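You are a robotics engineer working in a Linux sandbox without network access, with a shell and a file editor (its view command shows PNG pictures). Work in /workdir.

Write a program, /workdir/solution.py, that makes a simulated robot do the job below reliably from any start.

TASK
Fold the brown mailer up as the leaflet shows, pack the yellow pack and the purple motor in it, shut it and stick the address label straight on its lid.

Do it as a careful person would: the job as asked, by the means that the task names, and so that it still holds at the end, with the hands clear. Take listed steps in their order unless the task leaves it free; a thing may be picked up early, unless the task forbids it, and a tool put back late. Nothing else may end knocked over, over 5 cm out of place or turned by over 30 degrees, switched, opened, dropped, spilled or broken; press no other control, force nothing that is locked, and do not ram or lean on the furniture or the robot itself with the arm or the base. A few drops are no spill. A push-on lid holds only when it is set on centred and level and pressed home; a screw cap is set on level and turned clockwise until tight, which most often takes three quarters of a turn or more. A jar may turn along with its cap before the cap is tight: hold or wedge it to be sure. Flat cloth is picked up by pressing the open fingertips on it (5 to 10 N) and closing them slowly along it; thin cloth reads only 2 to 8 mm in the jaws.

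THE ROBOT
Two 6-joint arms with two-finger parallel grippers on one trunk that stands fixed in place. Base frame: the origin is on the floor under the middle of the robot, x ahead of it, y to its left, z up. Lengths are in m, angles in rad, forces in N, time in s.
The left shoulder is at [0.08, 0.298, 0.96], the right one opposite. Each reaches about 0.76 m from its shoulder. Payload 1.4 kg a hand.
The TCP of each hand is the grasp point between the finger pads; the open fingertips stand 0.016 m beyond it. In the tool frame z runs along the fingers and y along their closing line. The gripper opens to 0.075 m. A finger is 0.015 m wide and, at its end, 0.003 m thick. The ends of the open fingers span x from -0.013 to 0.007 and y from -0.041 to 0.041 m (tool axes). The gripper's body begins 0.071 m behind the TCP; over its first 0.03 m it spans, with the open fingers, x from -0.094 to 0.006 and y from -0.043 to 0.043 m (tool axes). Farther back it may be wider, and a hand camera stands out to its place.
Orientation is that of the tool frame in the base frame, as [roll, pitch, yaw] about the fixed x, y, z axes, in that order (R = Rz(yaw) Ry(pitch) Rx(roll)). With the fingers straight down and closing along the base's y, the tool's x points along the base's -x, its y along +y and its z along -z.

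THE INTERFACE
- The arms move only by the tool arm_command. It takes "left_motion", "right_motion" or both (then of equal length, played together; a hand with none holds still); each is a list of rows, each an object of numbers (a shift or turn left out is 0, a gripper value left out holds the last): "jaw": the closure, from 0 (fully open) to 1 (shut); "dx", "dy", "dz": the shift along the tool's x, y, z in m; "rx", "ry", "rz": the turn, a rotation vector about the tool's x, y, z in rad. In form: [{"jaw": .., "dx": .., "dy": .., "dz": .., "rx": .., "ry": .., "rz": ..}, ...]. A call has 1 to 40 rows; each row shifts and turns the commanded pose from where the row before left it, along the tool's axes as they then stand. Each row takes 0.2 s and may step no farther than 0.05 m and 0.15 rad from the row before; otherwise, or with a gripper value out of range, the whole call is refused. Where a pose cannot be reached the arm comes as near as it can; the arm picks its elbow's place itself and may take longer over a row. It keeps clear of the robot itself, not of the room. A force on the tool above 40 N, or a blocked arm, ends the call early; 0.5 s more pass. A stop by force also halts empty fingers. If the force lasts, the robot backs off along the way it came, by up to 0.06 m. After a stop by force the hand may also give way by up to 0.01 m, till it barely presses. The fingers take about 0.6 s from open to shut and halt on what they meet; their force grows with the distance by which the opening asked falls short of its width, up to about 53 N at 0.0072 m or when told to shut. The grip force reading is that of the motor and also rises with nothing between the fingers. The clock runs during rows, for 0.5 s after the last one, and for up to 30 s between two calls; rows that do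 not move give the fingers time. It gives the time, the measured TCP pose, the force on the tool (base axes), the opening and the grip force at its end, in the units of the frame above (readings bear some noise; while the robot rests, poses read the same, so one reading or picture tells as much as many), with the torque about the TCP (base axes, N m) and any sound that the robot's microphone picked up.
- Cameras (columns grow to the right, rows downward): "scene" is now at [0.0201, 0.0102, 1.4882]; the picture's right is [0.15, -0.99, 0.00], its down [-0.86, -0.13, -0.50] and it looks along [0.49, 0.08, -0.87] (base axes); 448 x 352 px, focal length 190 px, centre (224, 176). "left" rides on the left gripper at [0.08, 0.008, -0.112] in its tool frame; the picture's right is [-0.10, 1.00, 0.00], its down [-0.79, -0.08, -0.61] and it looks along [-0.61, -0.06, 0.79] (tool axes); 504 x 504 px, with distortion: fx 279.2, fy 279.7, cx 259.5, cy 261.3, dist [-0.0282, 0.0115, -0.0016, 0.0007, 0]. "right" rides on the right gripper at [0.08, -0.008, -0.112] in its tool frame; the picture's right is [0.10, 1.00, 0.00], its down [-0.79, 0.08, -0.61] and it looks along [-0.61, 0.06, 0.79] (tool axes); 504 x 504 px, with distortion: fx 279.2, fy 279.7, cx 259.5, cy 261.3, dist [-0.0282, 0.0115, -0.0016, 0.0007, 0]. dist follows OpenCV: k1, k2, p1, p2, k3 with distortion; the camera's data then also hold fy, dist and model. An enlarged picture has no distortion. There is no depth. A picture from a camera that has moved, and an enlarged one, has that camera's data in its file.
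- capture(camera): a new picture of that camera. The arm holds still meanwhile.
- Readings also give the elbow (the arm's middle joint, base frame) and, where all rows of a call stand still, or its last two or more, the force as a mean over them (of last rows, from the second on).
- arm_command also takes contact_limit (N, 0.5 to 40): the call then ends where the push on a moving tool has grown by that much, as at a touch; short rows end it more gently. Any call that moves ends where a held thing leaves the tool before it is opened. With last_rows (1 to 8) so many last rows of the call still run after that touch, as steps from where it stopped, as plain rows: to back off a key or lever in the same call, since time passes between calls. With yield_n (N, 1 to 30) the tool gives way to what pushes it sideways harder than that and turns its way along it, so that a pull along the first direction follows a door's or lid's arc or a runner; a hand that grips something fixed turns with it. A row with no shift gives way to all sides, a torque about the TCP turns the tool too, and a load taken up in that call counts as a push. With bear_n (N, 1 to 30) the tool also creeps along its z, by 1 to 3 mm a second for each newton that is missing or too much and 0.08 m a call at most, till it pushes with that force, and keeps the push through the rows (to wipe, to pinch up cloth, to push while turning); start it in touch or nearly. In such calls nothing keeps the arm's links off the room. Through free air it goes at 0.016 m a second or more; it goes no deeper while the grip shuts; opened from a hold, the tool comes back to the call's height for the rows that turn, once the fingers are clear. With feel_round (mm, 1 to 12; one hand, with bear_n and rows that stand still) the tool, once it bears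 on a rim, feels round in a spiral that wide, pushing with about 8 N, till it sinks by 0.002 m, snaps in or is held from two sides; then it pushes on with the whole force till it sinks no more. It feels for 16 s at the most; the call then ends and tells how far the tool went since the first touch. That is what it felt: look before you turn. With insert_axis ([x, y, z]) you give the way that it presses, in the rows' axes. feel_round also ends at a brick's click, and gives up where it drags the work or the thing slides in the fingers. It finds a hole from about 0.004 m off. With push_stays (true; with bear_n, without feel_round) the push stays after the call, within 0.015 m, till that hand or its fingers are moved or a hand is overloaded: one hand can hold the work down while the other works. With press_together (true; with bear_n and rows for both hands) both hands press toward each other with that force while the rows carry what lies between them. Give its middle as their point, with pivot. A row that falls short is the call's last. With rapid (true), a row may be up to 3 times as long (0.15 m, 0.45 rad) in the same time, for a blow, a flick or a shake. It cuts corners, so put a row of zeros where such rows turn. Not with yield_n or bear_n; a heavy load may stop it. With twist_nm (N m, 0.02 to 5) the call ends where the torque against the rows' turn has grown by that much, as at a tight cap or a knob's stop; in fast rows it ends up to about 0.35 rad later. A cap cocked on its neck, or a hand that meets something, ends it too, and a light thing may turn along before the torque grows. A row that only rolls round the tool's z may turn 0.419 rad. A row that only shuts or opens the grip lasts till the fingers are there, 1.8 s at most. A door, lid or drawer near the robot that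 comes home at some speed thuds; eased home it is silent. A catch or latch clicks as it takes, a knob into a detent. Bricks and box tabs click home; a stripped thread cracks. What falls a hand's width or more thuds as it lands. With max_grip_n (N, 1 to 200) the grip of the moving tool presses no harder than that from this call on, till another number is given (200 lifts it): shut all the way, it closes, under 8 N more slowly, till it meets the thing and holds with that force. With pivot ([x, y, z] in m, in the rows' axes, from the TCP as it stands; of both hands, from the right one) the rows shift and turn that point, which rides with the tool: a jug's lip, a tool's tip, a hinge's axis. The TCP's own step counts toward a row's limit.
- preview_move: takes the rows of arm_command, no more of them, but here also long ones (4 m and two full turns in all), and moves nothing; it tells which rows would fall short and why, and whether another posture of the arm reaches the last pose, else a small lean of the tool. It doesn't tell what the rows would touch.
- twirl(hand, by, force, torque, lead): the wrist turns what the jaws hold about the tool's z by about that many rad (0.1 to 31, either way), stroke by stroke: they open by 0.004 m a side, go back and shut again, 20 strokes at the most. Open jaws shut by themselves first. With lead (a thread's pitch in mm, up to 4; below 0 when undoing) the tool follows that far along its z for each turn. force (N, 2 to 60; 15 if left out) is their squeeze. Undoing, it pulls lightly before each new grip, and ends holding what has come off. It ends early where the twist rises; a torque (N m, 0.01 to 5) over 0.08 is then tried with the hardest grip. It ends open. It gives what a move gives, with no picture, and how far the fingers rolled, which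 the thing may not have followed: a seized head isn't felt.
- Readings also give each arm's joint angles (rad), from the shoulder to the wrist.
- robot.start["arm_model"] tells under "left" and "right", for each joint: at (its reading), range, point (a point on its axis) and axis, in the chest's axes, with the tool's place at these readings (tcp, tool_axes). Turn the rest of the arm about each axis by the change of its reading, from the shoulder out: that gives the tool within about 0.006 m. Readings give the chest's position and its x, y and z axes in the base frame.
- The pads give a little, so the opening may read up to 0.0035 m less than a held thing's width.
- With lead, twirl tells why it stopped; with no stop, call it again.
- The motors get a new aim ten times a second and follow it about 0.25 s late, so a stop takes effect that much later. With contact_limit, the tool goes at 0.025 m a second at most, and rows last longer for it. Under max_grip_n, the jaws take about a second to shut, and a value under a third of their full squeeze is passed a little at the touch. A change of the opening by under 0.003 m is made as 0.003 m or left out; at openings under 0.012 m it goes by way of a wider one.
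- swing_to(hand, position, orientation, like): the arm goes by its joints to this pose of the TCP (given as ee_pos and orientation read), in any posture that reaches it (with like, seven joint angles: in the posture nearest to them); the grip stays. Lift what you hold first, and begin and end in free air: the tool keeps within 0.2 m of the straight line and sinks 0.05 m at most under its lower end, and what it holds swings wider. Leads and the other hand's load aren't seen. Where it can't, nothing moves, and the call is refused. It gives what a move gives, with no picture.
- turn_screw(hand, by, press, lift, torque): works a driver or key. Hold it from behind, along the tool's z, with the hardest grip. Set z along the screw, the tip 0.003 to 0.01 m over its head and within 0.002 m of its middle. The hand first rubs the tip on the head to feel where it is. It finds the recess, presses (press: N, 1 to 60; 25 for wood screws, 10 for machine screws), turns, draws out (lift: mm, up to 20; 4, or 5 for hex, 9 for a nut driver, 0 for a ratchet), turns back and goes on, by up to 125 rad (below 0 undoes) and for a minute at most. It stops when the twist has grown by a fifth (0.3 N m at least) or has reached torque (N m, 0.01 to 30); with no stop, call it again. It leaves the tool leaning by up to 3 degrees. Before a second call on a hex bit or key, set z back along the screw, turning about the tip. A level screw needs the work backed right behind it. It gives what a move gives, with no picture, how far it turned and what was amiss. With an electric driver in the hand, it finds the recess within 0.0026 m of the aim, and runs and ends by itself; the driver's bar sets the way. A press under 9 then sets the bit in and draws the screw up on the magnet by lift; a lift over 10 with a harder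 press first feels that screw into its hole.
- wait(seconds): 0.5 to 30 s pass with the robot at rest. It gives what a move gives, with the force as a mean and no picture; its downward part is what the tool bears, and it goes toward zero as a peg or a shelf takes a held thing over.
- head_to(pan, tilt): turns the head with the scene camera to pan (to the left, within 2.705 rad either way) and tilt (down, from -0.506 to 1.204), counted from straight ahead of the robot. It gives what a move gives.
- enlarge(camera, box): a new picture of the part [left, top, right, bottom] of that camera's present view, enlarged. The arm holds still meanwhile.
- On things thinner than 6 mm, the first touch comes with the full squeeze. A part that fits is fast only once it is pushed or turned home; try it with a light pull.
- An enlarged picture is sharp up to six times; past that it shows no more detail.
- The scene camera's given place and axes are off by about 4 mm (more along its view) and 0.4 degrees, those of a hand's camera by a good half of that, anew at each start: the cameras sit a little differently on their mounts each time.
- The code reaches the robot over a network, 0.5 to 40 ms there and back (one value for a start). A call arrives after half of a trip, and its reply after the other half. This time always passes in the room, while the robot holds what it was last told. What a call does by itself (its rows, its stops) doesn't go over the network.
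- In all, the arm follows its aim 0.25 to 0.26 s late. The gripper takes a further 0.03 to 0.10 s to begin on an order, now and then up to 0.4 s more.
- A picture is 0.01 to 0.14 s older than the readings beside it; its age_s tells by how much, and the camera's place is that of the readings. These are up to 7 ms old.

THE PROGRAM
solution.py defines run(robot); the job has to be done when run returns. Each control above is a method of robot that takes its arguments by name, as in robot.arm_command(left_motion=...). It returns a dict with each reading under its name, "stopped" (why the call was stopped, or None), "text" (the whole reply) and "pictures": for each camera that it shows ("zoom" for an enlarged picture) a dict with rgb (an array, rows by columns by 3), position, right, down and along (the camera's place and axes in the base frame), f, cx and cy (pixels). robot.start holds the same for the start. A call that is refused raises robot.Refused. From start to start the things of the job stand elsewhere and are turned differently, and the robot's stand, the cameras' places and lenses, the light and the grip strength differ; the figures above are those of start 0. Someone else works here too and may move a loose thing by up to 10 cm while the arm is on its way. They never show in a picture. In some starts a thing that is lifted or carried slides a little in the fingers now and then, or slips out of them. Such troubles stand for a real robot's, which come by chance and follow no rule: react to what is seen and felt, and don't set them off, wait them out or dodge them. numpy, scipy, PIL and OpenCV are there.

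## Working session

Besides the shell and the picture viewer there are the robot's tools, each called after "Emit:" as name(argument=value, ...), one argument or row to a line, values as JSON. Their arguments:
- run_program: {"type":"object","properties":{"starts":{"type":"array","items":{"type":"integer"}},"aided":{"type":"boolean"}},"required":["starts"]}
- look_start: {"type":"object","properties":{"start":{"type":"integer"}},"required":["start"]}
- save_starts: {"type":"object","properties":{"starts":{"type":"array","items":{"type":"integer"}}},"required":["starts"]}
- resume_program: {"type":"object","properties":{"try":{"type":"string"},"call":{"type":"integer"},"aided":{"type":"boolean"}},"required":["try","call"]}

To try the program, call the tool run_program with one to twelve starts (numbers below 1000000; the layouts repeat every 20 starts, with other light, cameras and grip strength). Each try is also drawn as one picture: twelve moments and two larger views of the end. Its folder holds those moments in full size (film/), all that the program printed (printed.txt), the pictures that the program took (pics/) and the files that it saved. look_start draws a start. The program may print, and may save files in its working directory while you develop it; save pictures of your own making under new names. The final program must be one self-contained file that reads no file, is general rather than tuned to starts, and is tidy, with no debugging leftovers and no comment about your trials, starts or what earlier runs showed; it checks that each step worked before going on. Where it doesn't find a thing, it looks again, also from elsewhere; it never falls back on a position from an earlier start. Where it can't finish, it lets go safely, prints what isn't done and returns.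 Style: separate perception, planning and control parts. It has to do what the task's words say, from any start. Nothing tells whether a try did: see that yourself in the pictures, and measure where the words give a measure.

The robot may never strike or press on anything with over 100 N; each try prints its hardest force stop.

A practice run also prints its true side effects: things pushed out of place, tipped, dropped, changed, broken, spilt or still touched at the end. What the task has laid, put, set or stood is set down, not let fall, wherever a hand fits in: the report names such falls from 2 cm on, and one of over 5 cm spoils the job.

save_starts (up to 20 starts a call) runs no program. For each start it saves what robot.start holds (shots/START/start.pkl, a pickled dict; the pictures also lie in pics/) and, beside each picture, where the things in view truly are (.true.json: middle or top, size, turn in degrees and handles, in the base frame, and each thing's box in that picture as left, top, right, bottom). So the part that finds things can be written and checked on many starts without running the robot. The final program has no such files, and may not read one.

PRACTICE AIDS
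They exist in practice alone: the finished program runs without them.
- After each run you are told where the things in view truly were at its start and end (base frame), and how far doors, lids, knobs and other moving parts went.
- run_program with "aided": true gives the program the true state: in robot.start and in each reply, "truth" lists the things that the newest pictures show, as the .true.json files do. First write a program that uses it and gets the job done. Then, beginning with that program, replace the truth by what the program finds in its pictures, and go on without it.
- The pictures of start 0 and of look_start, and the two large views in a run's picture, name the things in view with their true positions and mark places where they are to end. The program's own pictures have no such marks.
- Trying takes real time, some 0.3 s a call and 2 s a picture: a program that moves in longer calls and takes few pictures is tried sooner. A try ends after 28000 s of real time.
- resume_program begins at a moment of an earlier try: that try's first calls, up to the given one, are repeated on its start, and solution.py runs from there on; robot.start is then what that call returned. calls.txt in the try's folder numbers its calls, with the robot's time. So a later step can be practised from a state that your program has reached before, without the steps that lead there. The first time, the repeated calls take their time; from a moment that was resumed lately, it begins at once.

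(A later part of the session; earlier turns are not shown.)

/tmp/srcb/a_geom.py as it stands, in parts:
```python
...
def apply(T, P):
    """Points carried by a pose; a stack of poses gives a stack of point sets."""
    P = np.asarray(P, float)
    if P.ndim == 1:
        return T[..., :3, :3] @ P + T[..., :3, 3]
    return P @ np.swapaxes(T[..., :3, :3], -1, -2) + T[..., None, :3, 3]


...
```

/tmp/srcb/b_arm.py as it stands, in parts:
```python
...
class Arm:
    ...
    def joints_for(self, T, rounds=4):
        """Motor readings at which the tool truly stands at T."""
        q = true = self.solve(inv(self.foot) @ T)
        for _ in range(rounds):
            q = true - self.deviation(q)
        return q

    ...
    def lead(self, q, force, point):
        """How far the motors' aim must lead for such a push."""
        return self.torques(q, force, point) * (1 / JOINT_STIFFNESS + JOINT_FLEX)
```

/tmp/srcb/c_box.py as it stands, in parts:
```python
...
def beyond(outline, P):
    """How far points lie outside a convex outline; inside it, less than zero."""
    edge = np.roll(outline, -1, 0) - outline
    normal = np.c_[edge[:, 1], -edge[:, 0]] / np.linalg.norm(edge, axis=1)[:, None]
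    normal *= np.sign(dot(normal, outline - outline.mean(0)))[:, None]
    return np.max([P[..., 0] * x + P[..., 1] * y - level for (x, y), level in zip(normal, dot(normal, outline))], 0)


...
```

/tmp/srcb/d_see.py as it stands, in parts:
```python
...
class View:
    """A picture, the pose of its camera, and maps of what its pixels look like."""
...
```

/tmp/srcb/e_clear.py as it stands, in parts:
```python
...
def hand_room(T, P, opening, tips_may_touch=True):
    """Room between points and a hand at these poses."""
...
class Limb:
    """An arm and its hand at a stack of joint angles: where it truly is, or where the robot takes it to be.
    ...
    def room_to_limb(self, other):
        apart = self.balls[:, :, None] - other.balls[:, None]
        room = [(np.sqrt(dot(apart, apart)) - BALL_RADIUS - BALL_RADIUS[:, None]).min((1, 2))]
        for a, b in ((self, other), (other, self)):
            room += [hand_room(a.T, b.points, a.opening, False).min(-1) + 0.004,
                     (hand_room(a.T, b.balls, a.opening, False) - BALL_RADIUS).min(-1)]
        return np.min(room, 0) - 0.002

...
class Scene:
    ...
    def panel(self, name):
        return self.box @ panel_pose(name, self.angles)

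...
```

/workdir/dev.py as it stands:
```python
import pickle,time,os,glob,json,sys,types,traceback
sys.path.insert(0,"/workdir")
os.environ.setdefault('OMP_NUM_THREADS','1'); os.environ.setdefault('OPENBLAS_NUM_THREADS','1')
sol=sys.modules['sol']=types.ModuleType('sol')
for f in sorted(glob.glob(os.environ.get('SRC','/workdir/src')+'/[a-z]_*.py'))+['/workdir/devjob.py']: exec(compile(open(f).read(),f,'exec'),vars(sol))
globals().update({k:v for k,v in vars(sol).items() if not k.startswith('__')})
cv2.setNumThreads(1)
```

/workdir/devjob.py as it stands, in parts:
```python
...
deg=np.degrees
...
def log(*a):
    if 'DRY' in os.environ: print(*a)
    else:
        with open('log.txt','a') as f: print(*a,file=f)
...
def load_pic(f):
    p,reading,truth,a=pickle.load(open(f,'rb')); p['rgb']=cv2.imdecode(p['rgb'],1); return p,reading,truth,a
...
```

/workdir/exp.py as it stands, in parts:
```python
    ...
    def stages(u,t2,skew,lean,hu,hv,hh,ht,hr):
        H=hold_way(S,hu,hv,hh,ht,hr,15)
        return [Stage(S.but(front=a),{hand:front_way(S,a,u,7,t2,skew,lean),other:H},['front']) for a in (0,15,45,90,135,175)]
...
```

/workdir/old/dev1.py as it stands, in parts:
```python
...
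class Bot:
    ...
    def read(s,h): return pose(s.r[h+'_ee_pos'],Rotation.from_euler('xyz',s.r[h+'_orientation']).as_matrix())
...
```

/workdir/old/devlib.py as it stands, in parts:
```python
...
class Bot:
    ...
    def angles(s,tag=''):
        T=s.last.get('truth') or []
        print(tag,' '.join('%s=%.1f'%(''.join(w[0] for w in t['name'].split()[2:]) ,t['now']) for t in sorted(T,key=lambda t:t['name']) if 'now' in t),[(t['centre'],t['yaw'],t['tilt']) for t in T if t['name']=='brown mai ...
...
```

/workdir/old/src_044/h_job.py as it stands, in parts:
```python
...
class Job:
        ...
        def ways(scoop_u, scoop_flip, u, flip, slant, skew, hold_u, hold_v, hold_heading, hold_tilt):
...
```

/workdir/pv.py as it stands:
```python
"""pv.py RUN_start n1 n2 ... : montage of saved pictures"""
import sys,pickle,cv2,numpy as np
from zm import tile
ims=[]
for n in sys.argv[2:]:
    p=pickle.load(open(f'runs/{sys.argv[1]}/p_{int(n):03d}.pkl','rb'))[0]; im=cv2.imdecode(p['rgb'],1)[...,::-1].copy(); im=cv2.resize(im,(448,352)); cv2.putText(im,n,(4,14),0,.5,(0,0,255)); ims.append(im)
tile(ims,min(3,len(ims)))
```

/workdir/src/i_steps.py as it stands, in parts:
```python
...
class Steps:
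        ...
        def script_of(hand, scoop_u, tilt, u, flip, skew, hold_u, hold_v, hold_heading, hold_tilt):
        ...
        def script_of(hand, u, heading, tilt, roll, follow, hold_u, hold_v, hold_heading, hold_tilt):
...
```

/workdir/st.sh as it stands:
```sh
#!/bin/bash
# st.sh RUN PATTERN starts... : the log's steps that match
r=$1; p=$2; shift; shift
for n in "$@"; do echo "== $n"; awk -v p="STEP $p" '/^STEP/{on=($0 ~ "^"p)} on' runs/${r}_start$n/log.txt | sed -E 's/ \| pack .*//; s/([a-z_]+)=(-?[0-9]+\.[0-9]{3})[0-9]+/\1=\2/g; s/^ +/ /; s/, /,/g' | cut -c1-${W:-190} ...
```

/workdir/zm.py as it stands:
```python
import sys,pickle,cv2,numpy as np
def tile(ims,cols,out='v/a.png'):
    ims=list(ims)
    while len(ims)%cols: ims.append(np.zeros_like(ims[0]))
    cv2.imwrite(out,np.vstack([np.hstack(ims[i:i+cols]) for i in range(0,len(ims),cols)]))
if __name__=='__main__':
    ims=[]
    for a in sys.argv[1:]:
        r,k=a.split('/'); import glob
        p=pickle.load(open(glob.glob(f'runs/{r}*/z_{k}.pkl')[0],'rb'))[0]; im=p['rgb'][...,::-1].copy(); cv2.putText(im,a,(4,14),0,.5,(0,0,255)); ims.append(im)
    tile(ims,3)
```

```bash
cd /workdir && for n in 21 23 26 27 28 29 30 31 33 37 39; do W=260 ./st.sh 079 '(crease_front)' $n | grep -E "plan|look|^ 1[0-9] c" | sed -E 's/hold_//g; s/plan fold the front wall//; s/ u=[-0-9.]* v=.*heading=.*heading=[-0-9.]* tilt=[-0-9.]* room/ room/; s/ [lr] o40 [^|]*\|/ /; s/ 1[89] c.*//; s/look p[0-9]*/=>/' | tr '\n' ' ' | cut -c1-220; echo; done;  W=200 ./st.sh 079 '(pack pack)' 33 37 39 | grep -E "STEP|plan move the pack|confirm|==" | cut -c1-150 | head -40; grep -E "look|close" runs/079_start33/log.txt | sed -n '/p39[0-9]/,/p43[0-9]/p' | sed -E 's/front=.*\|//'; grep -E "look|close" runs/079_start37/log.txt | sed -n '/p41[0-9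]/,/p45[0-9]/p' | sed -E 's/front=.*\|//';  grep -E "look|close" runs/079_start39/log.txt | sed -n '/p37[0-9]/,/p41[0-9]/p' | sed -E 's/front=.*\|//'
```

```text
  left u=0.023 follow=0.043 room 16 cost 8 9s   10 c89 l o0 e[1,5,-1] F[-4,-1,7]  523 -60 -92.0 front=140 back=38 feL=-11 feR=-11  17 c90 l o0 e[0,-1,-1] F[1,-1,-1]  523 -60 -92.0 front=83 back=38  => 530 -61 -92.2 front

  left u=0.027 follow=0 room 14 cost 8 9s   10 c89 l o0 e[-2,2,-2] F[-4,-1,6]  469 -11 -88.0 front=139 back=38 feL=-9 feR=-9  17 c90 l o0 e[2,-2,1] F[0,0,-1]  469 -11 -88.0 front=83 back=38  => 464 -1 -87.8 front=83 back

  left u=0.022 follow=0.036 room 14 cost 8 9s   10 c89 l o0 e[4,2,0] F[-6,-1,7]  519 8 -89.0 front=143 back=38 feL=-18 feR=-18  17 c90 l o0 e[4,-2,4] F[1,0,-2]  519 8 -89.0 front=85 back=38 feL=-7 feR=-7  => 521 5 -88.4 

  right u=0.022 follow=0.027 room 16 cost 7 9s   10 c89 r o0 e[-1,-5,-2] F[-5,1,7]  523 71 -87.0 front=140 back=37 feL=-11 feR=-11  17 c90 r o0 e[0,1,-1] F[1,0,-1]  523 71 -87.0 front=84 back=37  => 521 68 -87.1 front=82

  right u=0.022 follow=0.022 room 16 cost 10 9s   10 c127 r o0 e[0,-2,1] F[-5,0,7]  463 30 -90.0 front=139 back=37 feL=-9 feR=-9  17 c128 r o0 e[1,1,1] F[0,-1,-1]  464 30 -90.0 front=83 back=37  => 465 25 -90.5 front=81 

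  right u=0.029 follow=0 room 15 cost 12 9s   10 c89 r o0 e[1,-4,1] F[-5,1,6]  420 135 -90.0 front=139 back=39 feL=-9 feR=-9  17 c90 r o0 e[2,2,0] F[0,1,0]  420 135 -90.0 front=83 back=39  => 421 124 -90.6 front=82 back=

  left u=0.022 follow=0.122 room 15 cost 18 9s   10 c112 l o0 e[2,0,0] F[-3,4,7]  507 55 -149.0 front=141 back=37 feL=-12 feR=-12  17 c113 l o0 e[-2,-2,-4] F[0,0,0]  507 55 -149.0 front=84 back=37  => 499 60 -148.6 front

  right u=0.040 follow=0.056 room 16 cost 7 9s   10 c89 r o0 e[3,-4,-2] F[-5,0,6]  518 45 -81.0 front=143 back=37 feL=-19 feR=-19  17 c90 r o0 e[1,0,-2] F[0,1,0]  518 45 -81.0 front=85 back=37 feL=-8 feR=-8  => 513 44 -8

  right u=0.022 follow=0.020 room 15 cost 8 9s   10 c89 r o0 e[0,-7,-3] F[-4,1,7]  471 140 -91.0 front=139 back=38 feL=-10 feR=-10  17 c90 r o0 e[2,0,0] F[1,0,0]  471 140 -91.0 front=83 back=38  => 469 135 -90.6 front=82

  right u=0.062 follow=0.086 room 15 cost 36 7s   10 c89 r o0 e[-3,0,-4] F[5,-3,6] l o39 e[-5,6,0] F[-2,3,22] | 488 -31 31.0 front=144 back=34 feL=-22 feR=-22  17 c90 r o0 e[0,1,-4] F[2,-1,0]  488 -31 31.0 front=86 back=

  right u=0.023 follow=0 room 16 cost 11 9s   10 c89 r o0 e[3,-3,-1] F[-5,-1,8]  453 -81 -68.0 front=140 back=37 feL=-11 feR=-11  17 c90 r o0 e[-4,2,-1] F[0,0,0]  453 -81 -68.0 front=83 back=37  => 444 -80 -68.1 front=83

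== 33
STEP pack pack try 0 call 377 t=945
STEP pack pack try 0 call 391 t=970
 plan move the pack left quarter=1.02 tilt=36.1 lean=0.001 turn=0 about=0.595 room 4 cost 17 3s 
 confirm 0.28 p396
STEP pack pack try 1 call 413 t=1007
 plan move the pack left quarter=0.893 tilt=30.8 lean=-13.1 turn=0 about=0.076 room -8 cost 121 3s 
 plan move the pack left quarter=1.01 tilt=39 lean=-10.7 turn=-0.163 about=0.263 room 6 cost 15 2s 
 confirm 1.00 p419
STEP pack pack try 1 call 428 t=1030
 plan move the pack left quarter=0.405 tilt=30.4 lean=-13.3 turn=0 about=0.289 room -7 cost 120 3s 
 plan move the pack left quarter=1.87 tilt=39.2 lean=-10.6 turn=0.169 about=0.929 room 6 cost 15 3s 
 confirm 1.00 p434
STEP pack pack try 1 call 443 t=1054
 plan move the pack left quarter=0.523 tilt=30.4 lean=-13.3 turn=0 about=0.384 room -7 cost 122 3s 
 plan move the pack left quarter=1.01 tilt=38.9 lean=-10.6 turn=-0.017 about=0.182 room 6 cost 15 2s 
 confirm 1.00 p449
STEP pack pack try 2 call 458 t=1078
 plan move the pack left quarter=0 tilt=30.7 lean=-13 turn=0 about=0.629 room -8 cost 121 3s 
 plan move the pack left quarter=1.07 tilt=39.3 lean=-10.7 turn=-0.169 about=0.149 room 6 cost 15 2s 
 confirm 1.00 p464
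STEP pack pack try 2 call 473 t=1101
 plan move the pack left quarter=1.7 tilt=30.3 lean=-13.3 turn=0 about=1 room -7 cost 122 2s 
 plan move the pack left quarter=1.32 tilt=38.4 lean=-11.3 turn=-0.083 about=0.408 room 6 cost 15 2s 
 confirm 1.00 p479
== 37
STEP pack pack try 0 call 380 t=965
STEP pack pack try 0 call 394 t=989
 plan move the pack left quarter=2.59 tilt=45.1 lean=22 turn=0 about=-0.736 room -579 cost 538838 2s 
 plan move the pack left quarter=1.3 tilt=40.9 lean=-0.007 turn=5.54 about=-0.401 room 17 cost 2 2s 
 confirm 0.16 p400
STEP pack pack try 1 call 417 t=1021
 plan move the pack left quarter=3.77 tilt=33.8 lean=-0.000 turn=0 about=-0.835 room 3 cost 18 2s 
 confirm 0.08 p422
== 39
STEP pack pack try 0 call 335 t=886
STEP pack pack try 0 call 349 t=912
 plan move the pack left quarter=3.19 tilt=33.7 lean=22 turn=0 about=-0.915 room -3 cost 64 3s 
 plan move the pack left quarter=2.4 tilt=0.196 lean=0.001 turn=-0.325 about=-0.458 room 27 cost 0 2s 
 confirm 0.08 p355
  look p390 469 90 -90.1  pack 617 434 156 (-1 -2 -6) motor 523 315 -25 (3 -1 -4) feeder 447 -180 -91 (-0 1 -1)
  close p392 pack 617 435 162 (-1 -2 0) motor 523 315 -25 (3 -1 -4) feeder 447 -180 -91 (-0 1 -1)
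  look p412 469 90 -90.0  packIN 48 7 170 (5 -10 80) motor 523 315 -25 (3 -1 -4) feeder 447 -180 -91 (-0 1 -1)
  close p414 packIN 49 4 170 (3 -11 80) motor 523 315 -25 (3 -1 -4) feeder 447 -180 -91 (-0 1 -1)
  close p415 packIN 50 5 170 (4 -12 80) motor 523 315 -25 (3 -1 -4) feeder 447 -180 -91 (-0 1 -1)
  look p427 469 90 -90.1  packIN 53 8 -165 (6 -15 -75) motor 523 315 -25 (3 -1 -4) feeder 447 -179 -90 (-0 1 -1)
  close p429 packIN 50 6 170 (4 -12 80) motor 523 315 -25 (3 -1 -4) feeder 447 -179 -90 (-0 1 -1)
  close p430 packIN 50 6 170 (4 -12 80) motor 523 315 -25 (3 -1 -4) feeder 447 -179 -90 (-0 1 -1)
  look p416 469 22 -89.7  pack 380 203 5 (1 -0 -1) motor 426 307 135 (2 1 5) feeder 497 -376 -90 (-1 1 -0)
  close p418 pack 380 202 7 (1 -1 1) motor 426 307 135 (2 1 5) feeder 497 -376 -90 (-1 1 -0)
  look p440 469 22 -89.7  packIN 38 3 92 (0 -0 0) motor 427 308 140 (3 1 10) feeder 497 -376 -90 (-0 1 -0)
  close p442 packIN 38 3 92 (0 -0 0) motor 424 306 132 (1 -0 2) feeder 497 -376 -90 (-0 1 -0)
  look p462 469 22 -89.7  packIN 38 3 92 (0 -0 0) motorIN -23 5 -94 (3 1 -1) feeder 497 -376 -90 (-0 1 -0)
  look p474 469 21 -90.1  packIN 38 3 91 (1 -1 -0) motorIN -22 4 -93 (2 -1 1) feeder 497 -376 -90 (-0 1 -0)
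  look p486 469 22 -89.0  packIN 36 3 92 (0 -0 1) motorIN -24 5 -92 (2 -0 2) feeder 497 -376 -90 (-0 1 -0)
  look p498 471 26 -88.3  packIN 38 2 91 (-0 0 -1) motorIN -22 4 -92 (2 -0 2) feeder 498 -376 -90 (-0 1 -0)
  look p512 508 -18 -92.7  packIN 40 2 91 (-0 -1 0) motorIN -21 4 -92 (2 -0 1) feeder 498 -376 -90 (-0 1 -0)
  look p523 506 -17 -92.9  packIN 39 4 92 (1 0 1) motorIN -20 4 -93 (2 -0 1) feeder 498 -376 -90 (-0 1 -0)
  look p537 466 -83 -152.7  packIN 39 4 -90 (1 -1 -2) motorIN -23 3 -87 (3 1 6) feeder 497 -376 -90 (-0 1 -0)
  look p546 466 -84 -152.9  packIN 39 4 -90 (1 -2 -2) motorIN -23 3 -87 (2 0 6) feeder 497 -376 -90 (-0 1 -0)
  close p548 packIN 39 4 -90 (1 -2 -2) motorIN -23 3 -87 (2 0 6) feeder 497 -375 -90 (-1 1 -0)
  look p553 466 -84 -152.8  packIN 39 4 -90 (1 -2 -2) motorIN -23 3 -87 (2 -0 6) feeder 497 -376 -90 (-0 1 -0)
  close p555 packIN 39 4 -90 (1 -2 -2) motorIN -23 3 -87 (2 -0 6) feeder 497 -375 -90 (-0 1 -0)
  look p560 467 -84 -152.6  packIN 39 4 -90 (1 -3 -2) motorIN -23 3 -87 (2 -0 6) feeder 497 -376 -90 (-0 1 -0)
  close p562 packIN 39 4 -90 (1 -3 -2) motorIN -23 3 -87 (2 -0 6) feeder 497 -375 -90 (-0 1 -0)
  look p567 467 -84 -152.6  packIN 39 4 -90 (2 -3 -2) motorIN -23 3 -87 (2 -0 6) feeder 497 -376 -90 (-0 1 -0)
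  look p371 472 22 -90.1  pack 454 285 -1 (0 -3 -1) motor 341 282 155 (3 -0 5) feeder 434 -392 -91 (-1 1 -1)
  close p373 pack 455 286 -1 (1 -3 -1) motor 341 282 155 (3 -0 5) feeder 434 -392 -91 (-1 1 -1)
  look p394 472 22 -90.1  packIN 39 8 94 (1 -1 1) motor 341 282 154 (3 0 4) feeder 434 -392 -91 (-1 1 -1)
  close p396 packIN 39 8 94 (1 -1 1) motor 341 281 155 (2 -0 5) feeder 434 -392 -91 (-1 1 -1)
  look p417 472 22 -90.3  packIN 39 8 94 (1 -1 1) motorIN -21 3 -90 (0 -1 0) feeder 434 -392 -91 (-1 1 -1)
```

```bash
cd /workdir && W=200 ./st.sh 079 '(fold_ear front L|fold_ear back R try 0)' 29 | sed -E 's/hold_//g' | head -24; python pv.py 079_start33 414 419 396
```

```text
== 29
STEP fold_ear back R try 0 call 169 t=441
 plan fold the back_earR right u=0.037 skew=-12.7 flip=0.229 heading=182 tilt=43.3 roll=-106 last_heading=118 last_tilt=48 last_roll=-122 turn_at=79.2 v=0.070 room 2 cost 44 9s 
 plan fold the back_earR right u=0.035 skew=-34.8 flip=0.391 heading=182 tilt=47.1 roll=-111 last_heading=118 last_tilt=48 last_roll=-124 turn_at=85.4 v=0.071 room 9 cost 20 13s ELSEWHE
 plan move the mailer left u=0.028 skew=0.679 flip=0.123 room 18 cost 4 4s 
 1 c172 l o36 e[0,2,1] F[1,0,0] | 405 133 -81.0 front=72 back=80 beL=95 beR=-37
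 2 c174 l o3 e[0,2,1] F[0,0,1] | 405 133 -81.0 front=68 back=80 beL=95 beR=-37
 7 c175 l o3 e[-1,4,1] F[-1,-1,2] | 455 178 -97.0 front=69 back=80 beL=95 beR=-34
 9 c176 l o36 e[0,3,-1] F[0,0,-1] | 456 179 -97.0 front=69 back=80 beL=95 beR=-34
 TROUBLE Postponed 
 look p182 455 168 -97.7 front=67 back=79 beL=95 beR=-34 
STEP fold_ear back R try 0 call 183 t=488
 plan fold the back_earR right u=0.035 skew=-35.3 flip=0.233 heading=180 tilt=47.5 roll=-111 last_heading=117 last_tilt=48 last_roll=-124 turn_at=73.3 v=0.072 room 9 cost 20 8s 
 route left 2 1.1s
 1 c186 r o0 e[1,-1,1] F[-2,-1,0] l o36 e[3,1,3] F[0,0,1] | 456 179 -97.0 front=69 back=80 beL=95 beR=-34
 2 c188 r o0 e[1,-1,1] F[-1,-1,1] l o3 e[1,1,2] F[1,0,0] | 456 178 -97.0 front=68 back=80 beL=95 beR=-34
 3 c189 r o0 e[1,-1,1] F[-2,0,0] l o3 e[1,2,2] F[-2,0,12] | 455 178 -98.0 front=87 back=80 beL=95 beR=-34
 17 c191 r o0 e[5,-5,3] F[-1,-1,0] l o3 e[2,3,3] F[0,1,13] | 455 178 -98.0 front=88 back=62 beL=95 beR=146
 27 c192 r o0 e[-1,2,-1] F[0,0,-1] l o36 e[0,1,-3] F[1,0,0] | 456 179 -97.0 front=70 back=74 beL=95 beR=82
 look p194 455 169 -97.4 front=68 back=73 beL=95 beR=80 
STEP fold_ear front L try 0 call 195 t=528
 plan fold the front_earL left u=0.047 skew=29.2 flip=-0.754 heading=12.8 tilt=25.2 roll=-56.9 last_heading=-3.17 last_tilt=42.9 last_roll=-51.1 turn_at=83.2 v=0.070 room 17 cost 9 6s 
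 1 c198 l o0 e[2,2,1] F[1,0,-1] r o36 e[-2,0,1] F[-2,-2,0] | 456 179 -97.0 front=70 back=74 beR=82
 2 c200 l o0 e[2,2,1] F[0,1,0] r o3 e[1,2,3] F[-1,0,1] | 456 179 -97.0 front=67 back=75 beR=82
```

View /workdir/v/a.png

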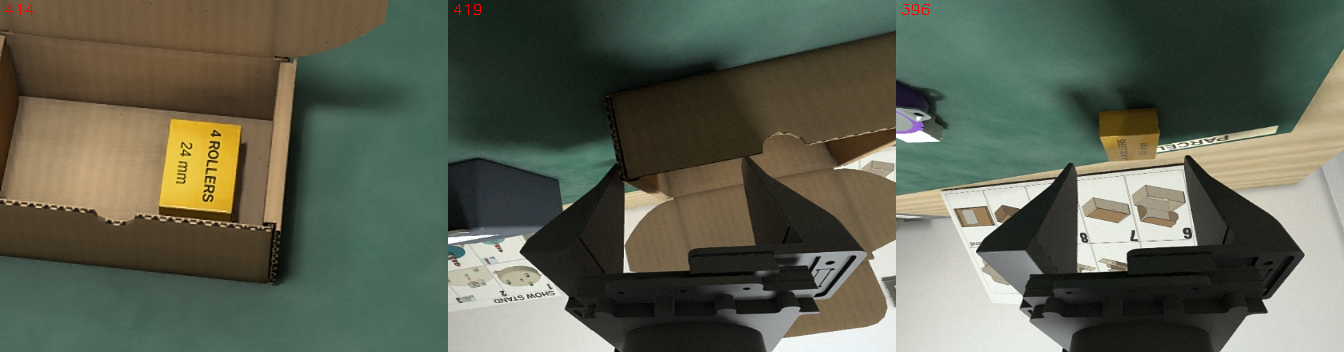

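```bash
cd /workdir && cat > t3.py <<'E'
exec(open('/workdir/dev.py').read())
ims=[]
for d,n in (('33',414),('31',436),('21',492),('33',396)):
    if d in('31','21'):
        L=[l for l in open(f'runs/079_start{d}/log.txt') if 'packIN' in l and 'motorIN' in l]; n=int(L[0].split()[1][1:])
    p,r,t,a=load_pic(f'runs/079_start{d}/p_{n}.pkl'); v=View(p); R,G,B=cv2.split(v.rgb); y=(1.5*G-B-.5*R)/(R+G+B+30)
    print(d,n,np.percentile(y[v.card>.8],[50,99,99.9]),np.percentile(y[v.yellow],[5,25,50,90]))
    im=p['rgb'].copy(); m=im.copy(); m[v.yellow]=(255,0,0); m[v.purple]=(0,0,255); ims.append(cv2.resize(m,(400,320)))
cv2.imwrite('v/a.png',np.hstack(ims)[...,::-1])
E
python t3.py; cat vt.py | head -30; W=200 ./st.sh 079 '(fold_ear back L|set_back_wall 68|crease_back)' 29 | grep -v plan | sed -E 's/ [lr] o[0-9]+ e[^|]*\|/ /' | awk '{printf "%s;", $0} END{print ""}' | sed 's/STEP/\nSTEP/g' | cut -c1-420
```

```text
33 414 [0.0528 0.0799 0.103 ] [0.1426 0.1957 0.2158 0.2418]
31 362 [0.0627 0.0949 0.1069] [0.1367 0.2058 0.2383 0.2713]
21 432 [0.0609 0.0942 0.106 ] [0.1312 0.1679 0.213  0.2536]
33 396 [0.0523 0.1012 0.1373] [0.1223 0.1635 0.1956 0.2127]
exec(open('/workdir/dev.py').read())
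from zm import tile
def draw(view,box,angles,k=2,res=None):
    o=Outline(view,box[None],np.array([[angles.get(n,0) for n in FOLDS]],float)).trace(); im=cv2.resize(np.uint8(view.rgb[...,::-1]),None,fx=k,fy=k,interpolation=cv2.INTER_CUBIC)
    for i in np.flatnonzero(o.shown[0]):
        p=(o.middle[0,i]+abs(o.face[0,i])*o.out[0,i]+.5)*k-.5; cv2.circle(im,tuple(np.int32(p*16).tolist()),16,(255,0,255) if EDGE_CUT[i] else (255,255,0),-1,cv2.LINE_AA,4)
    return im
def zp(a):
    r,k=a.split('/'); return pickle.load(open(glob.glob(f'/workdir/runs/{r}*/z_{k}.pkl')[0],'rb'))
== 29;
STEP crease_back try 0 call 93 t=194; 3 c96  420 135 -90.0 front=83 back=39; 13 c97  420 134 -90.0 front=83 back=139 beL=-5 beR=-5; bear c99  420 134 -90.0 front=76 back=151 beL=-36 beR=-36; bear c101  420 134 -90.0 front=61 back=158 beR=-62; bear c103  420 134 -90.0 front=56 back=161 lid=-5 beR=-72; 23 c104  420 134 -90.0 front=67 back=98 beL=-39 beR=-39; look p106 420 124 -90.8 front=66 back=97 beL=-36 beR=-38 ;
STEP set_back_wall 68 try 0 call 107 t=254; 1 c110  420 134 -90.0 front=66 back=98; 2 c112  420 134 -90.0 front=66 back=98; 3 c113  419 133 -91.0 front=87 back=97 beR=-39; 5 c115  419 134 -91.0 front=90 back=67 beL=-39; 11 c116  420 135 -90.0 front=69 back=80 beL=-38; look p118 419 125 -90.5 front=67 back=79 beL=-39 beR=-37 ;
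STEP fold_ear back L try 0 call 119 t=288; 1 c122  420 135 -90.0 front=69 back=80 beR=-38; 2 c124  420 135 -90.0 front=67 back=80 beR=-38; 7 c125  405 134 -81.0 front=67 back=80 beR=-38; 9 c126  406 134 -81.0 front=68 back=81 beR=-38; TROUBLE Postponed ; look p132 406 125 -81.2 front=67 back=79 beL=-39 beR=-37 ;
STEP fold_ear back L try 0 call 133 t=335; 1 c136  406 134 -81.0 front=68 back=81 beL=-38; 2 c138  407 135 -81.0 front=67 back=81 beL=-38; 3 c139  406 134 -81.0 front=87 back=81 beL=-38 beR=-38; 17 c141  411 126 -84.0 front=88 back=96 beL=29; 27 c142  407 134 -81.0 front=69 back=93 beL=4; look p144 406 124 -81.5 front=68 back=93 beL=5 beR=-39 ;
STEP set_back_wall 68 try 1 call 145 t=374; 1 c148  407 134 -81.0 front=69 back=94 beL=4; 2 c150  407 134 -81.0 front=68 back=93 beL=4; 3 c151  406 133 -81.0 front=87 back=93 beL=4; 5 c153  406 133 -81.0 front=90 back=64 beL=4 beR=-38; 11 c154  406 133 -81.0 front=71 back=79 beR=-37; look p156 405 123 -81.9 front=69 back=78 beL=6 beR=-36 ;
STEP fold_ear back L try 1 call 157 t=405; 1 c160  406 133 -81.0 front=71 back=80 beL=4; 2 c162  406 133 -81.0 front=68 back=80 beL=4; 3 c163  405 133 -81.0 front=87 back=80 beL=4; 17 c165  405 133 -81.0 front=87 back=78 beL=170; 27 c166  405 133 -81.0 front=72 back=79 beL=95; look p168 404 124 -81.6 front=69(!72) back=79 beL=95 beR=-36 ;
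```

View /workdir/v/a.png

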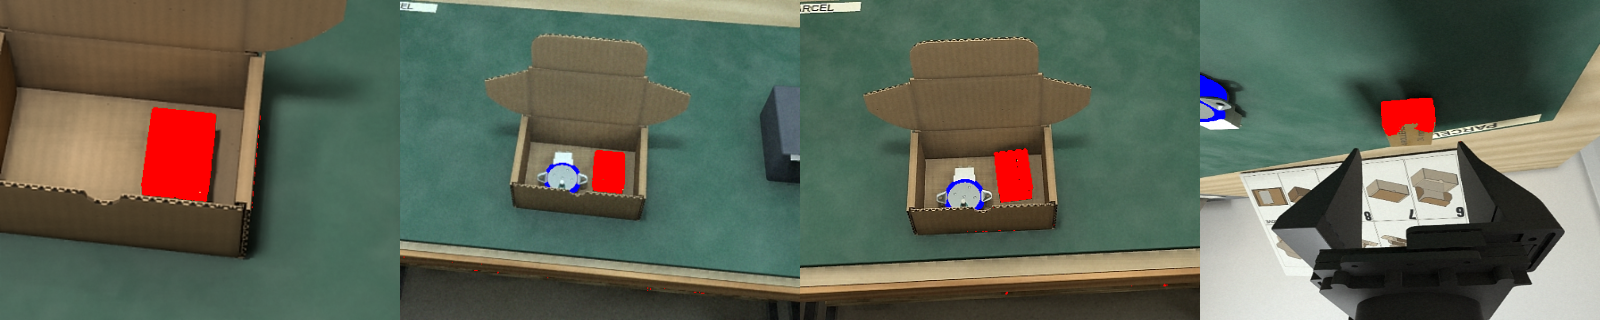

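```bash
cd /workdir && cat > t4.py <<'E'
import re,glob,sys,numpy as np
for d in sorted(sum([glob.glob('runs/%s_start*'%r) for r in sys.argv[1:]],[])):
    for s in open(d+'/log.txt').read().split('STEP ')[1:]:
        if not s.startswith('crease_back') or 'bear' not in s: continue
        pl=[l for l in s.split('\n') if 'plan fold' in l and 'ELSE' not in l][-1]; g=lambda k:float(re.search(' '+k+r'=(\S+)',pl)[1]); o=[]
        for l in s.split('\n'):
            m=re.match(r' +(13|bear) c\d+ . o\d+ e(\[.*?\]) F(\[.*?\]).*\| \S+ \S+ (\S+).*back=(\d+)',l)
            if m:
                e=np.array(eval(m[2])); F=np.array(eval(m[3])); y=np.radians(float(m[4])); v=np.array([-np.sin(y),np.cos(y),0]); a=np.radians(147); out=v*np.cos(a)+[0,0,np.sin(a)]; n=-v*np.sin(a)+[0,0,np.cos(a)]
                o.append('%3.0f %3.0f F%2.0f >%s'%(e@out,e@n,-F@n,m[5]))
        print(d[5:].replace('_start','/'),pl.split()[5][0],'u%.0f h%.0f t%.0f r%.0f'%(g('last_u')*1e3,g('last_heading'),g('last_tilt'),g('last_roll')),' | '.join(o),re.findall(r'look.*? (front=\S+ back=\S+)',s))
E
python t4.py 076 079; W=200 ./st.sh 079 '(fold_wing R)' 30 37 39 21 | grep -vE "^ [0-3] c|STEP" | sed -E 's/hold_[a-z]*=[^ ]* //g; s/front=.*innerL=[0-9]*//; s/feR=.*innerR=[0-9]*//; s/ l o[^|]*\|//' | head -30
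```

```text
076/0 l u46 h-19 t5 r-43  15   2 F16 >142 |  16   8 F11 >148 |  16  10 F10 >149 |  16  10 F10 >150 ['front=74 back=89']
076/12 r u45 h195 t32 r-80   6  -3 F12 >141 |   7   4 F11 >149 |   6   5 F11 >150 |   7   8 F 9 >152 ['front=75 back=89']
076/14 r u60 h125 t11 r-28  21  53 F 5 >59 |  22  52 F 3 >59 |  22  52 F 2 >59 |  22  52 F 2 >59 ['front=83 back=44']
076/14 r u62 h131 t16 r-45   7  -1 F15 >142 |   8   5 F12 >149 |   8   9 F10 >151 |   7  11 F 9 >154 ['front=68 back=92']
076/15 r u52 h166 t49 r-33  -5  -3 F12 >140 |  -8   5 F13 >149 |  -7   5 F14 >151 |  -8   8 F16 >154 ['front=71 back=92']
076/16 r u57 h127 t41 r-86   5  40 F11 >52 |   6  41 F12 >52 |   6  41 F11 >52 |   6  41 F11 >52 ['front=84 back=47']
076/16 r u55 h159 t45 r-106   7  -3 F12 >141 |   6   5 F10 >149 |   7   8 F11 >151 |   7  12 F12 >155 ['front=70 back=91']
076/18 r u50 h150 t0 r-133  18  51 F 2 >38 |  18  51 F 2 >38 |  18  51 F 1 >38 |  18  51 F 1 >38 ['front=84 back=36']
076/18 r u43 h145 t9 r-35   8  -1 F14 >141 |   9   7 F11 >148 |   9   7 F10 >149 |   9   8 F 9 >150 ['front=75 back=89']
076/19 r u59 h164 t39 r-76  14   4 F14 >141 | -10   6 F 8 >141 |  -8  10 F12 >146 |  -7  10 F11 >147 ['front=83 back=88']
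076/2 l u0 h341 t13 r256  11  -3 F14 >142 |  12   3 F10 >148 |  11   5 F10 >148 |  11   5 F 9 >149 ['front=78 back=88']
076/4 r u32 h171 t48 r-38 -18  -2 F12 >140 |   7   9 F16 >150 |  -9   6 F11 >151 |   8  19 F13 >161 ['front=65 back=94']
079/21 r u48 h199 t4 r-137   7  -2 F12 >142 |   8   8 F12 >149 |   8   8 F10 >150 |   8  10 F12 >152 ['front=74 back=90']
079/23 r u47 h189 t47 r-88 -18  -2 F12 >140 | -13   6 F12 >146 | -13   6 F11 >148 | -13   6 F11 >148 ['front=82 back=88']
079/26 r u48 h158 t34 r-45  -8   3 F11 >139 |  -8   7 F11 >145 |  -6   9 F13 >148 |  -7  10 F14 >148 ['front=82 back=88']
079/27 r u56 h169 t39 r-10  13  42 F 9 >36 |  13  44 F 8 >36 |  14  43 F 7 >36 |  14  43 F 7 >36 ['front=82 back=37']
079/27 r u41 h155 t26 r-42  -7  15 F 8 >136 |  -6  15 F13 >140 |  -7  16 F13 >140 |  -7  16 F12 >140 ['front=83 back=82']
079/28 r u57 h176 t48 r-25 -10  -5 F11 >140 |  -7   3 F12 >147 |  -6   4 F12 >148 |  -7   5 F13 >150 ['front=78 back=90']
079/29 r u35 h161 t36 r-60 -19  -3 F11 >139 |  10   8 F14 >151 |   8  15 F10 >158 |   7  18 F10 >161 ['front=66 back=97']
079/30 r u1 h229 t50 r-63  10  -0 F14 >141 |  11   6 F 9 >146 |  10   7 F 8 >148 |  10   7 F 9 >148 ['front=85 back=86(!89)']
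079/31 l u40 h23 t23 r-121 -19  -1 F11 >139 |   6   9 F13 >149 |   5   9 F11 >151 |   6  11 F10 >152 ['front=73 back=92']
079/33 r u45 h168 t50 r-48 -17  -3 F11 >140 |   7   8 F15 >150 |  -8   5 F11 >151 |   8  20 F14 >161 ['front=66 back=96']
079/37 l u14 h333 t41 r229   9  -3 F17 >142 |  10   3 F10 >149 |  10   4 F 9 >149 |  10   4 F 9 >150 ['front=78 back=89']
079/39 r u50 h145 t34 r-79   6  -2 F15 >142 |   6   6 F11 >149 |   7   9 F11 >152 |   7  14 F 9 >156 ['front=67 back=92']
== 30
 plan fold the wingR right heading=165 tilt=47.1 roll=-131 last_heading=125 last_tilt=62 last_roll=-130 turn_at=75.5 v=0.162 room 11 cost 10 6s 
 11 c420 r o0 e[26,-26,8] F[-1,-5,1] 481 28 -86.0  wingL=99 beR=89 outerR=89 topR=90 wingR=75
 20 c421 r o0 e[1,2,-3] F[0,0,-1] 478 24 -88.0  wingL=99 feR=89 outerR=89 topR=90 wingR=43
 look p423 473 29 -87.8  wingL=105  wingR=48  | packIN 40 7 95 (2 0 2) motorIN -22 3 -90 (0 -1
 plan fold the wingR right heading=158 tilt=0.899 roll=-74.5 last_heading=136 last_tilt=73.4 last_roll=-65.4 turn_at=62.9 v=0.162 room 9 cost 25 7s 
 plan fold the wingR right heading=160 tilt=0 roll=-72.2 last_heading=137 last_tilt=74.5 last_roll=-73.6 turn_at=63.8 v=0.162 room 9 cost 24 12s ELSEWHERE 
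 11 c432 r o0 e[7,-3,4] F[-2,-1,0] 478 25 -88.0  beR=89 outerR=89 topR=90 wingR=165
 20 c433 r o0 e[2,2,-2] F[-1,0,0] 478 25 -88.0  wingL=99 feR=89 outerR=90 topR=90 wingR=98
 look p435 473 31 -87.5  wingL=105  wingR=97  | packIN 40 6 95 (2 0 1) motorIN -22 3 -88 (0 -
== 37
 plan fold the wingR right heading=172 tilt=34.7 roll=-130 last_heading=127 last_tilt=63.3 last_roll=-126 turn_at=72.7 v=0.162 room 11 cost 10 6s 
 11 c483 r o0 e[26,-27,10] F[1,-6,0] 473 30 -87.0  wingL=99 beR=90 outerR=90 topR=92 wingR=73
 20 c484 r o0 e[0,1,-1] F[1,1,0] 470 27 -89.0  wingL=99 feR=89 outerR=90 topR=92 wingR=41
 look p486 469 22 -89.0  wingL=100  wingR=49 ERR [ 1. -4. -0.] | packIN 36 3 92 (0 -0 1) motor
 plan fold the wingR right heading=148 tilt=39 roll=-107 last_heading=126 last_tilt=75 last_roll=-107 turn_at=102 v=0.162 room 10 cost 13 7s 
 plan fold the wingR right heading=121 tilt=16.5 roll=-102 last_heading=126 last_tilt=68.7 last_roll=-97.4 turn_at=101 v=0.162 room 10 cost 12 10s ELSEWHER
 11 c495 r o0 e[6,-5,3] F[-1,-1,1] 471 27 -89.0  beR=89 outerR=90 topR=92 innerR=87 wingR=162
 20 c496 r o0 e[0,2,-2] F[0,2,0] 471 28 -89.0  wingL=99 feR=89 outerR=90 topR=92 wingR=96
 look p498 471 26 -88.3  wingL=100  wingR=96  | packIN 38 2 91 (-0 0 -1) motorIN -22 4 -92 (2
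== 39
 plan fold the wingR right heading=164 tilt=43.6 roll=-129 last_heading=130 last_tilt=70.9 last_roll=-128 turn_at=73.8 v=0.162 room 9 cost 19 6s 
 11 c438 r o0 e[23,-28,5] F[-1,-5,1] 482 31 -86.0  wingL=96 beR=89 outerR=89 topR=90 wingR=68
 20 c439 r o0 e[-1,1,-2] F[1,0,0] 478 25 -89.0  wingL=96 feR=89 outerR=90 topR=90 wingR=39
 look p441 471 24 -89.6  wingL=95  wingR=49  | packIN 40 8 94 (1 -1 0) motorIN -22 4 -89 (1 -
 plan fold the wingR right heading=208 tilt=13.5 roll=-74.1 last_heading=140 last_tilt=75 last_roll=-108 turn_at=62 v=0.163 room 12 cost 7 7s 
 plan fold the wingR right heading=189 tilt=19.9 roll=-104 last_heading=137 last_tilt=75 last_roll=-108 turn_at=73 v=0.162 room 14 cost 5 9s ELSEWHERE 453 
 plan move the mailer left u=-0.028 skew=-0.005 flip=0.425 room 19 cost 1 4s 
 7 c448 463 27 -91.0  wingL=96 
 9 c449 463 27 -91.0  wingL=96 feR=89 outerR=89 topR=90
```

```bash
cd /workdir && cat > sc.py <<'E'
# script of a logged plan: sc.script(run,start,'step regex',k)
exec(open('/workdir/dev.py').read())
import re
os.environ['DRY']='1'
def script(run,n,pat,k=0,**change):
    L=[s for s in open(f'/workdir/runs/{run}_start{n}/log.txt').read().split('STEP ')[1:] if re.match(pat,s) and 'move the mailer' not in s][k]
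    c=int(re.search(r'call (\d+)',L)[1]); j=pickle.load(open(glob.glob(f'/workdir/runs/{run}_start{n}/mark_{c:03d}_*')[0],'rb'))
    pl=[l for l in L.split('\n') if ' plan ' in l and 'ELSE' not in l][-1]; vals={a:float(b) for a,b in re.findall(r'(\w+)=(\S+)',pl)}; hand='left' if ' left ' in pl else 'right'; out=[]
    def plan(what,script_of,*a,**k): out.append(script_of(hand,**{a:np.float64(b) for a,b in {**vals,**change}.items()})); raise Stop
    j.plan=plan; j.find_closely=lambda n:None
    try: getattr(j,j.key[0])(*j.key[1])
    except Stop: return j,out[0]
E
cat > t5.py <<'E'
from sc import *
def show(j,s,name):
    for st in s.stages:
        if not(st.weighed and st.step): continue
        w=st.ways[s.hand]; T=inv(st.scene.panel(name))@w.T; P=apply(T,SHUT_FINGERS+TIP); k=np.argmax(P[:,2]-3*np.maximum(beyond(OUTLINES[name],P),0))
        print('  %4.0f'%st.scene.angles[name],(apply(inv(j.scene.box)@w.T,TIP)*1e3).round(),'touch',(P[k]*1e3).round(),'q',deg(j.arms[s.hand].joints_for(w.T)).round())
for a in (('079',30,'fold_wing R',0),('079',37,'fold_wing R',1)): print(a); show(*script(*a),'wingR')
for a in (('079',21,'fold_ear back L',0),): print(a); show(*script(*a),'back_earL')
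for a in (('079',27,'fold_ear back R',0),): print(a); show(*script(*a),'back_earR')
j,s=script('079',28,'begin',0)
for st in s.stages[8:16]:
    L={h:Limb(j.arms[h],(lambda q:q+j.arms[h].lead(q,w.force,w.point))(j.arms[h].joints_for(w.T))[None],w.opening,False) for h,w in st.ways.items()}
    print((L['left'].room_to_limb(L['right'])*1e3).round(),end='')
E
python t5.py
```

```text
('079', 30, 'fold_wing R', 0)
     0 [150.  70. 150.] touch [148. 203.  -8.] q [ 2. 35. 91. 34. 46. 51.]
     0 [150.  70. 150.] touch [148. 203.  -8.] q [ 2. 35. 91. 34. 46. 51.]
     0 [108.  81. 110.] touch [127. 174. -11.] q [ 8. 40. 92. 22. 48. 58.]
    15 [113.  48. 110.] touch [127. 168.   4.] q [  7.  33. 104.  15.  48.  59.]
    41 [108.  30. 109.] touch [118. 159.   2.] q [  9.  26. 119.  -2.  50.  63.]
    66 [ 96.  18. 110.] touch [116. 163.  -0.] q [ 12.  22. 129. -18.  55.  68.]
    91 [ 79.  14. 112.] touch [116. 165.  -1.] q [ 17.  19. 136. -31.  63.  72.]
   116 [ 60.  19. 114.] touch [116. 166.  -0.] q [ 23.  19. 139. -40.  73.  74.]
   141 [ 43.  32. 114.] touch [100. 170.   3.] q [ 28.  21. 139. -45.  84.  74.]
   166 [ 35.  44. 112.] touch [103. 169.   5.] q [ 28.  23. 135. -44.  84.  74.]
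    93 [129. -21. 151.] touch [138. 198. -68.] q [  8.   4. 141. -15.  55.  66.]
('079', 37, 'fold_wing R', 1)
    49 [142.  15. 157.] touch [148. 209. -20.] q [ 12.  16. 109.  24.  64.  32.]
    49 [142.  15. 157.] touch [148. 209. -20.] q [ 12.  16. 109.  24.  64.  32.]
    49 [109.  35. 110.] touch [111. 163.  -9.] q [ 16.  25. 108.  15.  66.  36.]
    57 [101.  22. 109.] touch [116. 161.  -0.] q [ 17.  21. 118.   2.  65.  39.]
    75 [ 90.  15. 109.] touch [118. 161.  -1.] q [ 19.  19. 126. -10.  66.  42.]
    93 [ 76.  13. 111.] touch [118. 162.  -1.] q [ 22.  18. 131. -22.  69.  45.]
   112 [ 62.  17. 112.] touch [117. 163.  -1.] q [ 24.  20. 135. -33.  72.  48.]
   130 [ 50.  24. 113.] touch [101. 172.   2.] q [ 26.  23. 137. -44.  76.  49.]
   148 [ 41.  34. 113.] touch [103. 172.   4.] q [ 28.  26. 138. -55.  80.  49.]
   166 [ 35.  44. 112.] touch [102. 167.   5.] q [ 30.  31. 138. -65.  84.  49.]
    93 [125. -22. 153.] touch [135. 206. -62.] q [ 15.   3. 135.  -5.  64.  40.]
('079', 21, 'fold_ear back L', 0)
   -19 [-134.   98.   53.] touch [-137.  114.   -2.] q [-1. 47. 91. 28. 48. 44.]
   -19 [-134.   98.   53.] touch [-137.  114.   -2.] q [-1. 47. 91. 28. 48. 44.]
   -19 [-93. 103.   9.] touch [-128.   90.  -10.] q [ 5. 54. 90. 18. 49. 50.]
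    -3 [-114.   72.   15.] touch [-125.   77.    1.] q [  2.  47. 104.  10.  49.  52.]
    24 [-116.   51.   22.] touch [-126.   75.    1.] q [  2.  40. 117.  -2.  50.  62.]
    50 [-109.   36.   28.] touch [-120.   72.    0.] q [  4.  36. 128. -14.  52.  74.]
    77 [-96.  26.  33.] touch [-119.   79.   -1.] q [  7.  33. 136. -26.  56.  87.]
   103 [-79.  26.  37.] touch [-118.   83.   -2.] q [ 12.  32. 141. -36.  62. 100.]
   130 [-61.  36.  37.] touch [-117.   87.    1.] q [ 15.  34. 139. -38.  66. 106.]
   156 [-50.  46.  33.] touch [-104.   80.    1.] q [ 16.  36. 136. -38.  66. 107.]
    87 [-139.    2.   82.] touch [-147.  114.  -63.] q [ -0.  17. 142. -12.  52.  80.]
('079', 27, 'fold_ear back R', 0)
     0 [122. 101.  27.] touch [127.  95.  -4.] q [ 24.  47. 106. -20.  94. 100.]
     0 [122. 101.  27.] touch [127.  95.  -4.] q [ 24.  47. 106. -20.  94. 100.]
     0 [101. 139. -13.] touch [127.  78. -10.] q [ 23.  60.  90. -17.  94. 100.]
    14 [122.  79.  12.] touch [128.  98.  -1.] q [ 24.  48. 111. -26.  91. 102.]
    38 [116.  50.  25.] touch [124.  85.  -0.] q [ 26.  44. 116. -27.  89. 104.]
    61 [104.  36.  33.] touch [117.  77.  -0.] q [ 27.  42. 117. -27.  87. 105.]
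    85 [91. 30. 38.] touch [120.  78.  -1.] q [ 27.  43. 116. -25.  84. 107.]
   109 [75. 30. 39.] touch [122.  79.  -2.] q [ 28.  44. 112. -23.  81. 108.]
   132 [59. 37. 37.] touch [123.  81.  -2.] q [ 29.  47. 107. -20.  80. 108.]
   156 [50. 45. 33.] touch [106.  80.  -3.] q [ 29.  49. 103. -19.  81. 109.]
    87 [132.  -6.  84.] touch [165. 103. -55.] q [ 26.  27. 130. -23.  84. 105.]
[12.][11.][11.][11.][9.][6.][11.][1.]
```

```bash
cd /workdir && cat > t5.py <<'E'
from sc import *
def parts(a,b):
    apart=a.balls[:,:,None]-b.balls[:,None]; d=(np.sqrt(dot(apart,apart))-BALL_RADIUS-BALL_RADIUS[:,None])[0]; o=['bb%s %.0f'%(np.array(np.unravel_index(d.argmin(),d.shape)),d.min()*1e3)]
    for p,q in((a,b),(b,a)):
        d=hand_room(p.T,q.points,p.opening,False)[0]; o.append('hp%d %.0f'%(d.argmin(),d.min()*1e3)); d=(hand_room(p.T,q.balls,p.opening,False)-BALL_RADIUS)[0]; o.append('hb%d %.0f %s'%(d.argmin(),d.min()*1e3,(apply(inv(p.T[0]),q.balls[0,d.argmin()])*1e3).round()))
    return ' '.join(o)
for k in range(3):
  j,s=script('079',28,'begin',k); print(k)
  for st in s.stages[8:15:2]:
    L={h:Limb(j.arms[h],(lambda q:q+j.arms[h].lead(q,w.force,w.point))(j.arms[h].joints_for(w.T))[None],w.opening,False) for h,w in st.ways.items()}
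    print(parts(L['left'],L['right']))
E
python t5.py; grep -h "out of reach," runs/07[3-9]*/log.txt | sed -E 's/.*\(row [0-9]+: //; s/;.*//' | sort | uniq -c; for d in runs/07[69]*; do awk -v d=$d '/^STEP/{s=$2 $3 $4; f=0} /out of reach,/&&!f{f=1; sub(/.*\(row/,""); printf "%s %s %s\n", substr(d,6),s,substr($0,1,70)}' $d/log.txt; done; W=150 ./st.sh 079 'begin try 1' 28 | sed -n 7,9p;  W=200 ./st.sh 079 'crease_back try 0' 27 | grep -E "^ 3 c"
```

```text
0
bb[6 1] 30 hp10 56 hb0 114 [ 100.  209. -217.] hp57 67 hb5 14 [-169. -144. -128.]
bb[7 1] 25 hp10 58 hb0 128 [ 102.  212. -231.] hp57 63 hb5 13 [-167. -139. -111.]
bb[8 1] 17 hp2 64 hb0 141 [ 109.  217. -256.] hp57 60 hb6 11 [-182. -102. -128.]
bb[8 1] 29 hp2 79 hb1 143 [  74.  168. -364.] hp56 69 hb8 13 [-216.    3. -156.]
1
bb[6 1] 31 hp2 49 hb0 116 [ 107.  193. -219.] hp57 49 hb5 9 [-173. -136. -132.]
bb[6 1] 28 hp2 44 hb0 120 [ 109.  196. -232.] hp57 45 hb5 4 [-170. -131. -117.]
bb[6 1] 28 hp2 47 hb0 124 [ 115.  200. -257.] hp57 45 hb5 1 [-170. -121.  -92.]
bb[8 1] 40 hp2 69 hb1 142 [  80.  151. -366.] hp56 64 hb7 15 [-207.  -24. -123.]
2
bb[1 6] 24 hp24 44 hb5 12 [-168.  128. -135.] hp11 33 hb0 98 [-136.  227. -177.]
bb[1 6] 21 hp24 40 hb5 -1 [-167.  123. -122.] hp7 32 hb0 98 [-141.  230. -188.]
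bb[1 6] 23 hp25 51 hb5 -5 [-166.  111.  -98.] hp3 32 hb0 107 [-153.  236. -210.]
bb[1 6] 43 hp25 81 hb8 15 [-231.  -25. -158.] hp1 58 hb0 155 [-185.  231. -264.]
      5 joint 4 at its end (1 is at the shoulder)
      4 the arm can't take that pose from this posture
     21 the arm would meet the other arm
      4 the arm would meet the robot's body
076_start0 begintry0  13: the arm would meet the other arm; short by 0.004 m and 0.0 rad)']
076_start19 roll_sideRtry  1: the arm can't take that pose from this posture; short by 0.0 m and
076_start4 crease_fronttry0  18: the arm would meet the other arm; short by 0.008 m and 0.017 rad)
079_start21 roll_sideRtry  2: the arm would meet the other arm; short by 0.003 m and 0.0 rad)']
079_start21 roll_sideRtry  2: the arm would meet the other arm; short by 0.007 m and 0.017 rad)'
079_start23 roll_sideRtry  1: the arm can't take that pose from this posture; short by 0.0 m and
079_start28 begintry0  5: the arm would meet the other arm; short by 0.003 m and 0.0 rad)']
079_start28 begintry1  9: the arm would meet the other arm; short by 0.009 m and 0.0 rad)']
079_start29 stick_labeltry0  3: the arm would meet the other arm; short by 0.009 m and 0.0 rad)']
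079_start39 roll_sideRtry  1: the arm can't take that pose from this posture; short by 0.0 m and
 TEXT 89 arm_command ['right hand out of reach,approached as far as the arm can: row 9 (row 9: the arm would meet the other arm; short by 0.009 m and 
 TEXT 90 arm_command ['right hand out of reach,approached as far as the arm can: row 1 (row 1: the arm would meet the other arm; short by 0.017 m and 
 TROUBLE Trouble a pose is out of reach
 3 c96 r o0 e[-1,-2,1] F[-1,0,0] l o72 e[4,2,-2] F[-2,-1,22] | 523 71 -87.0 front=84 back=37
```

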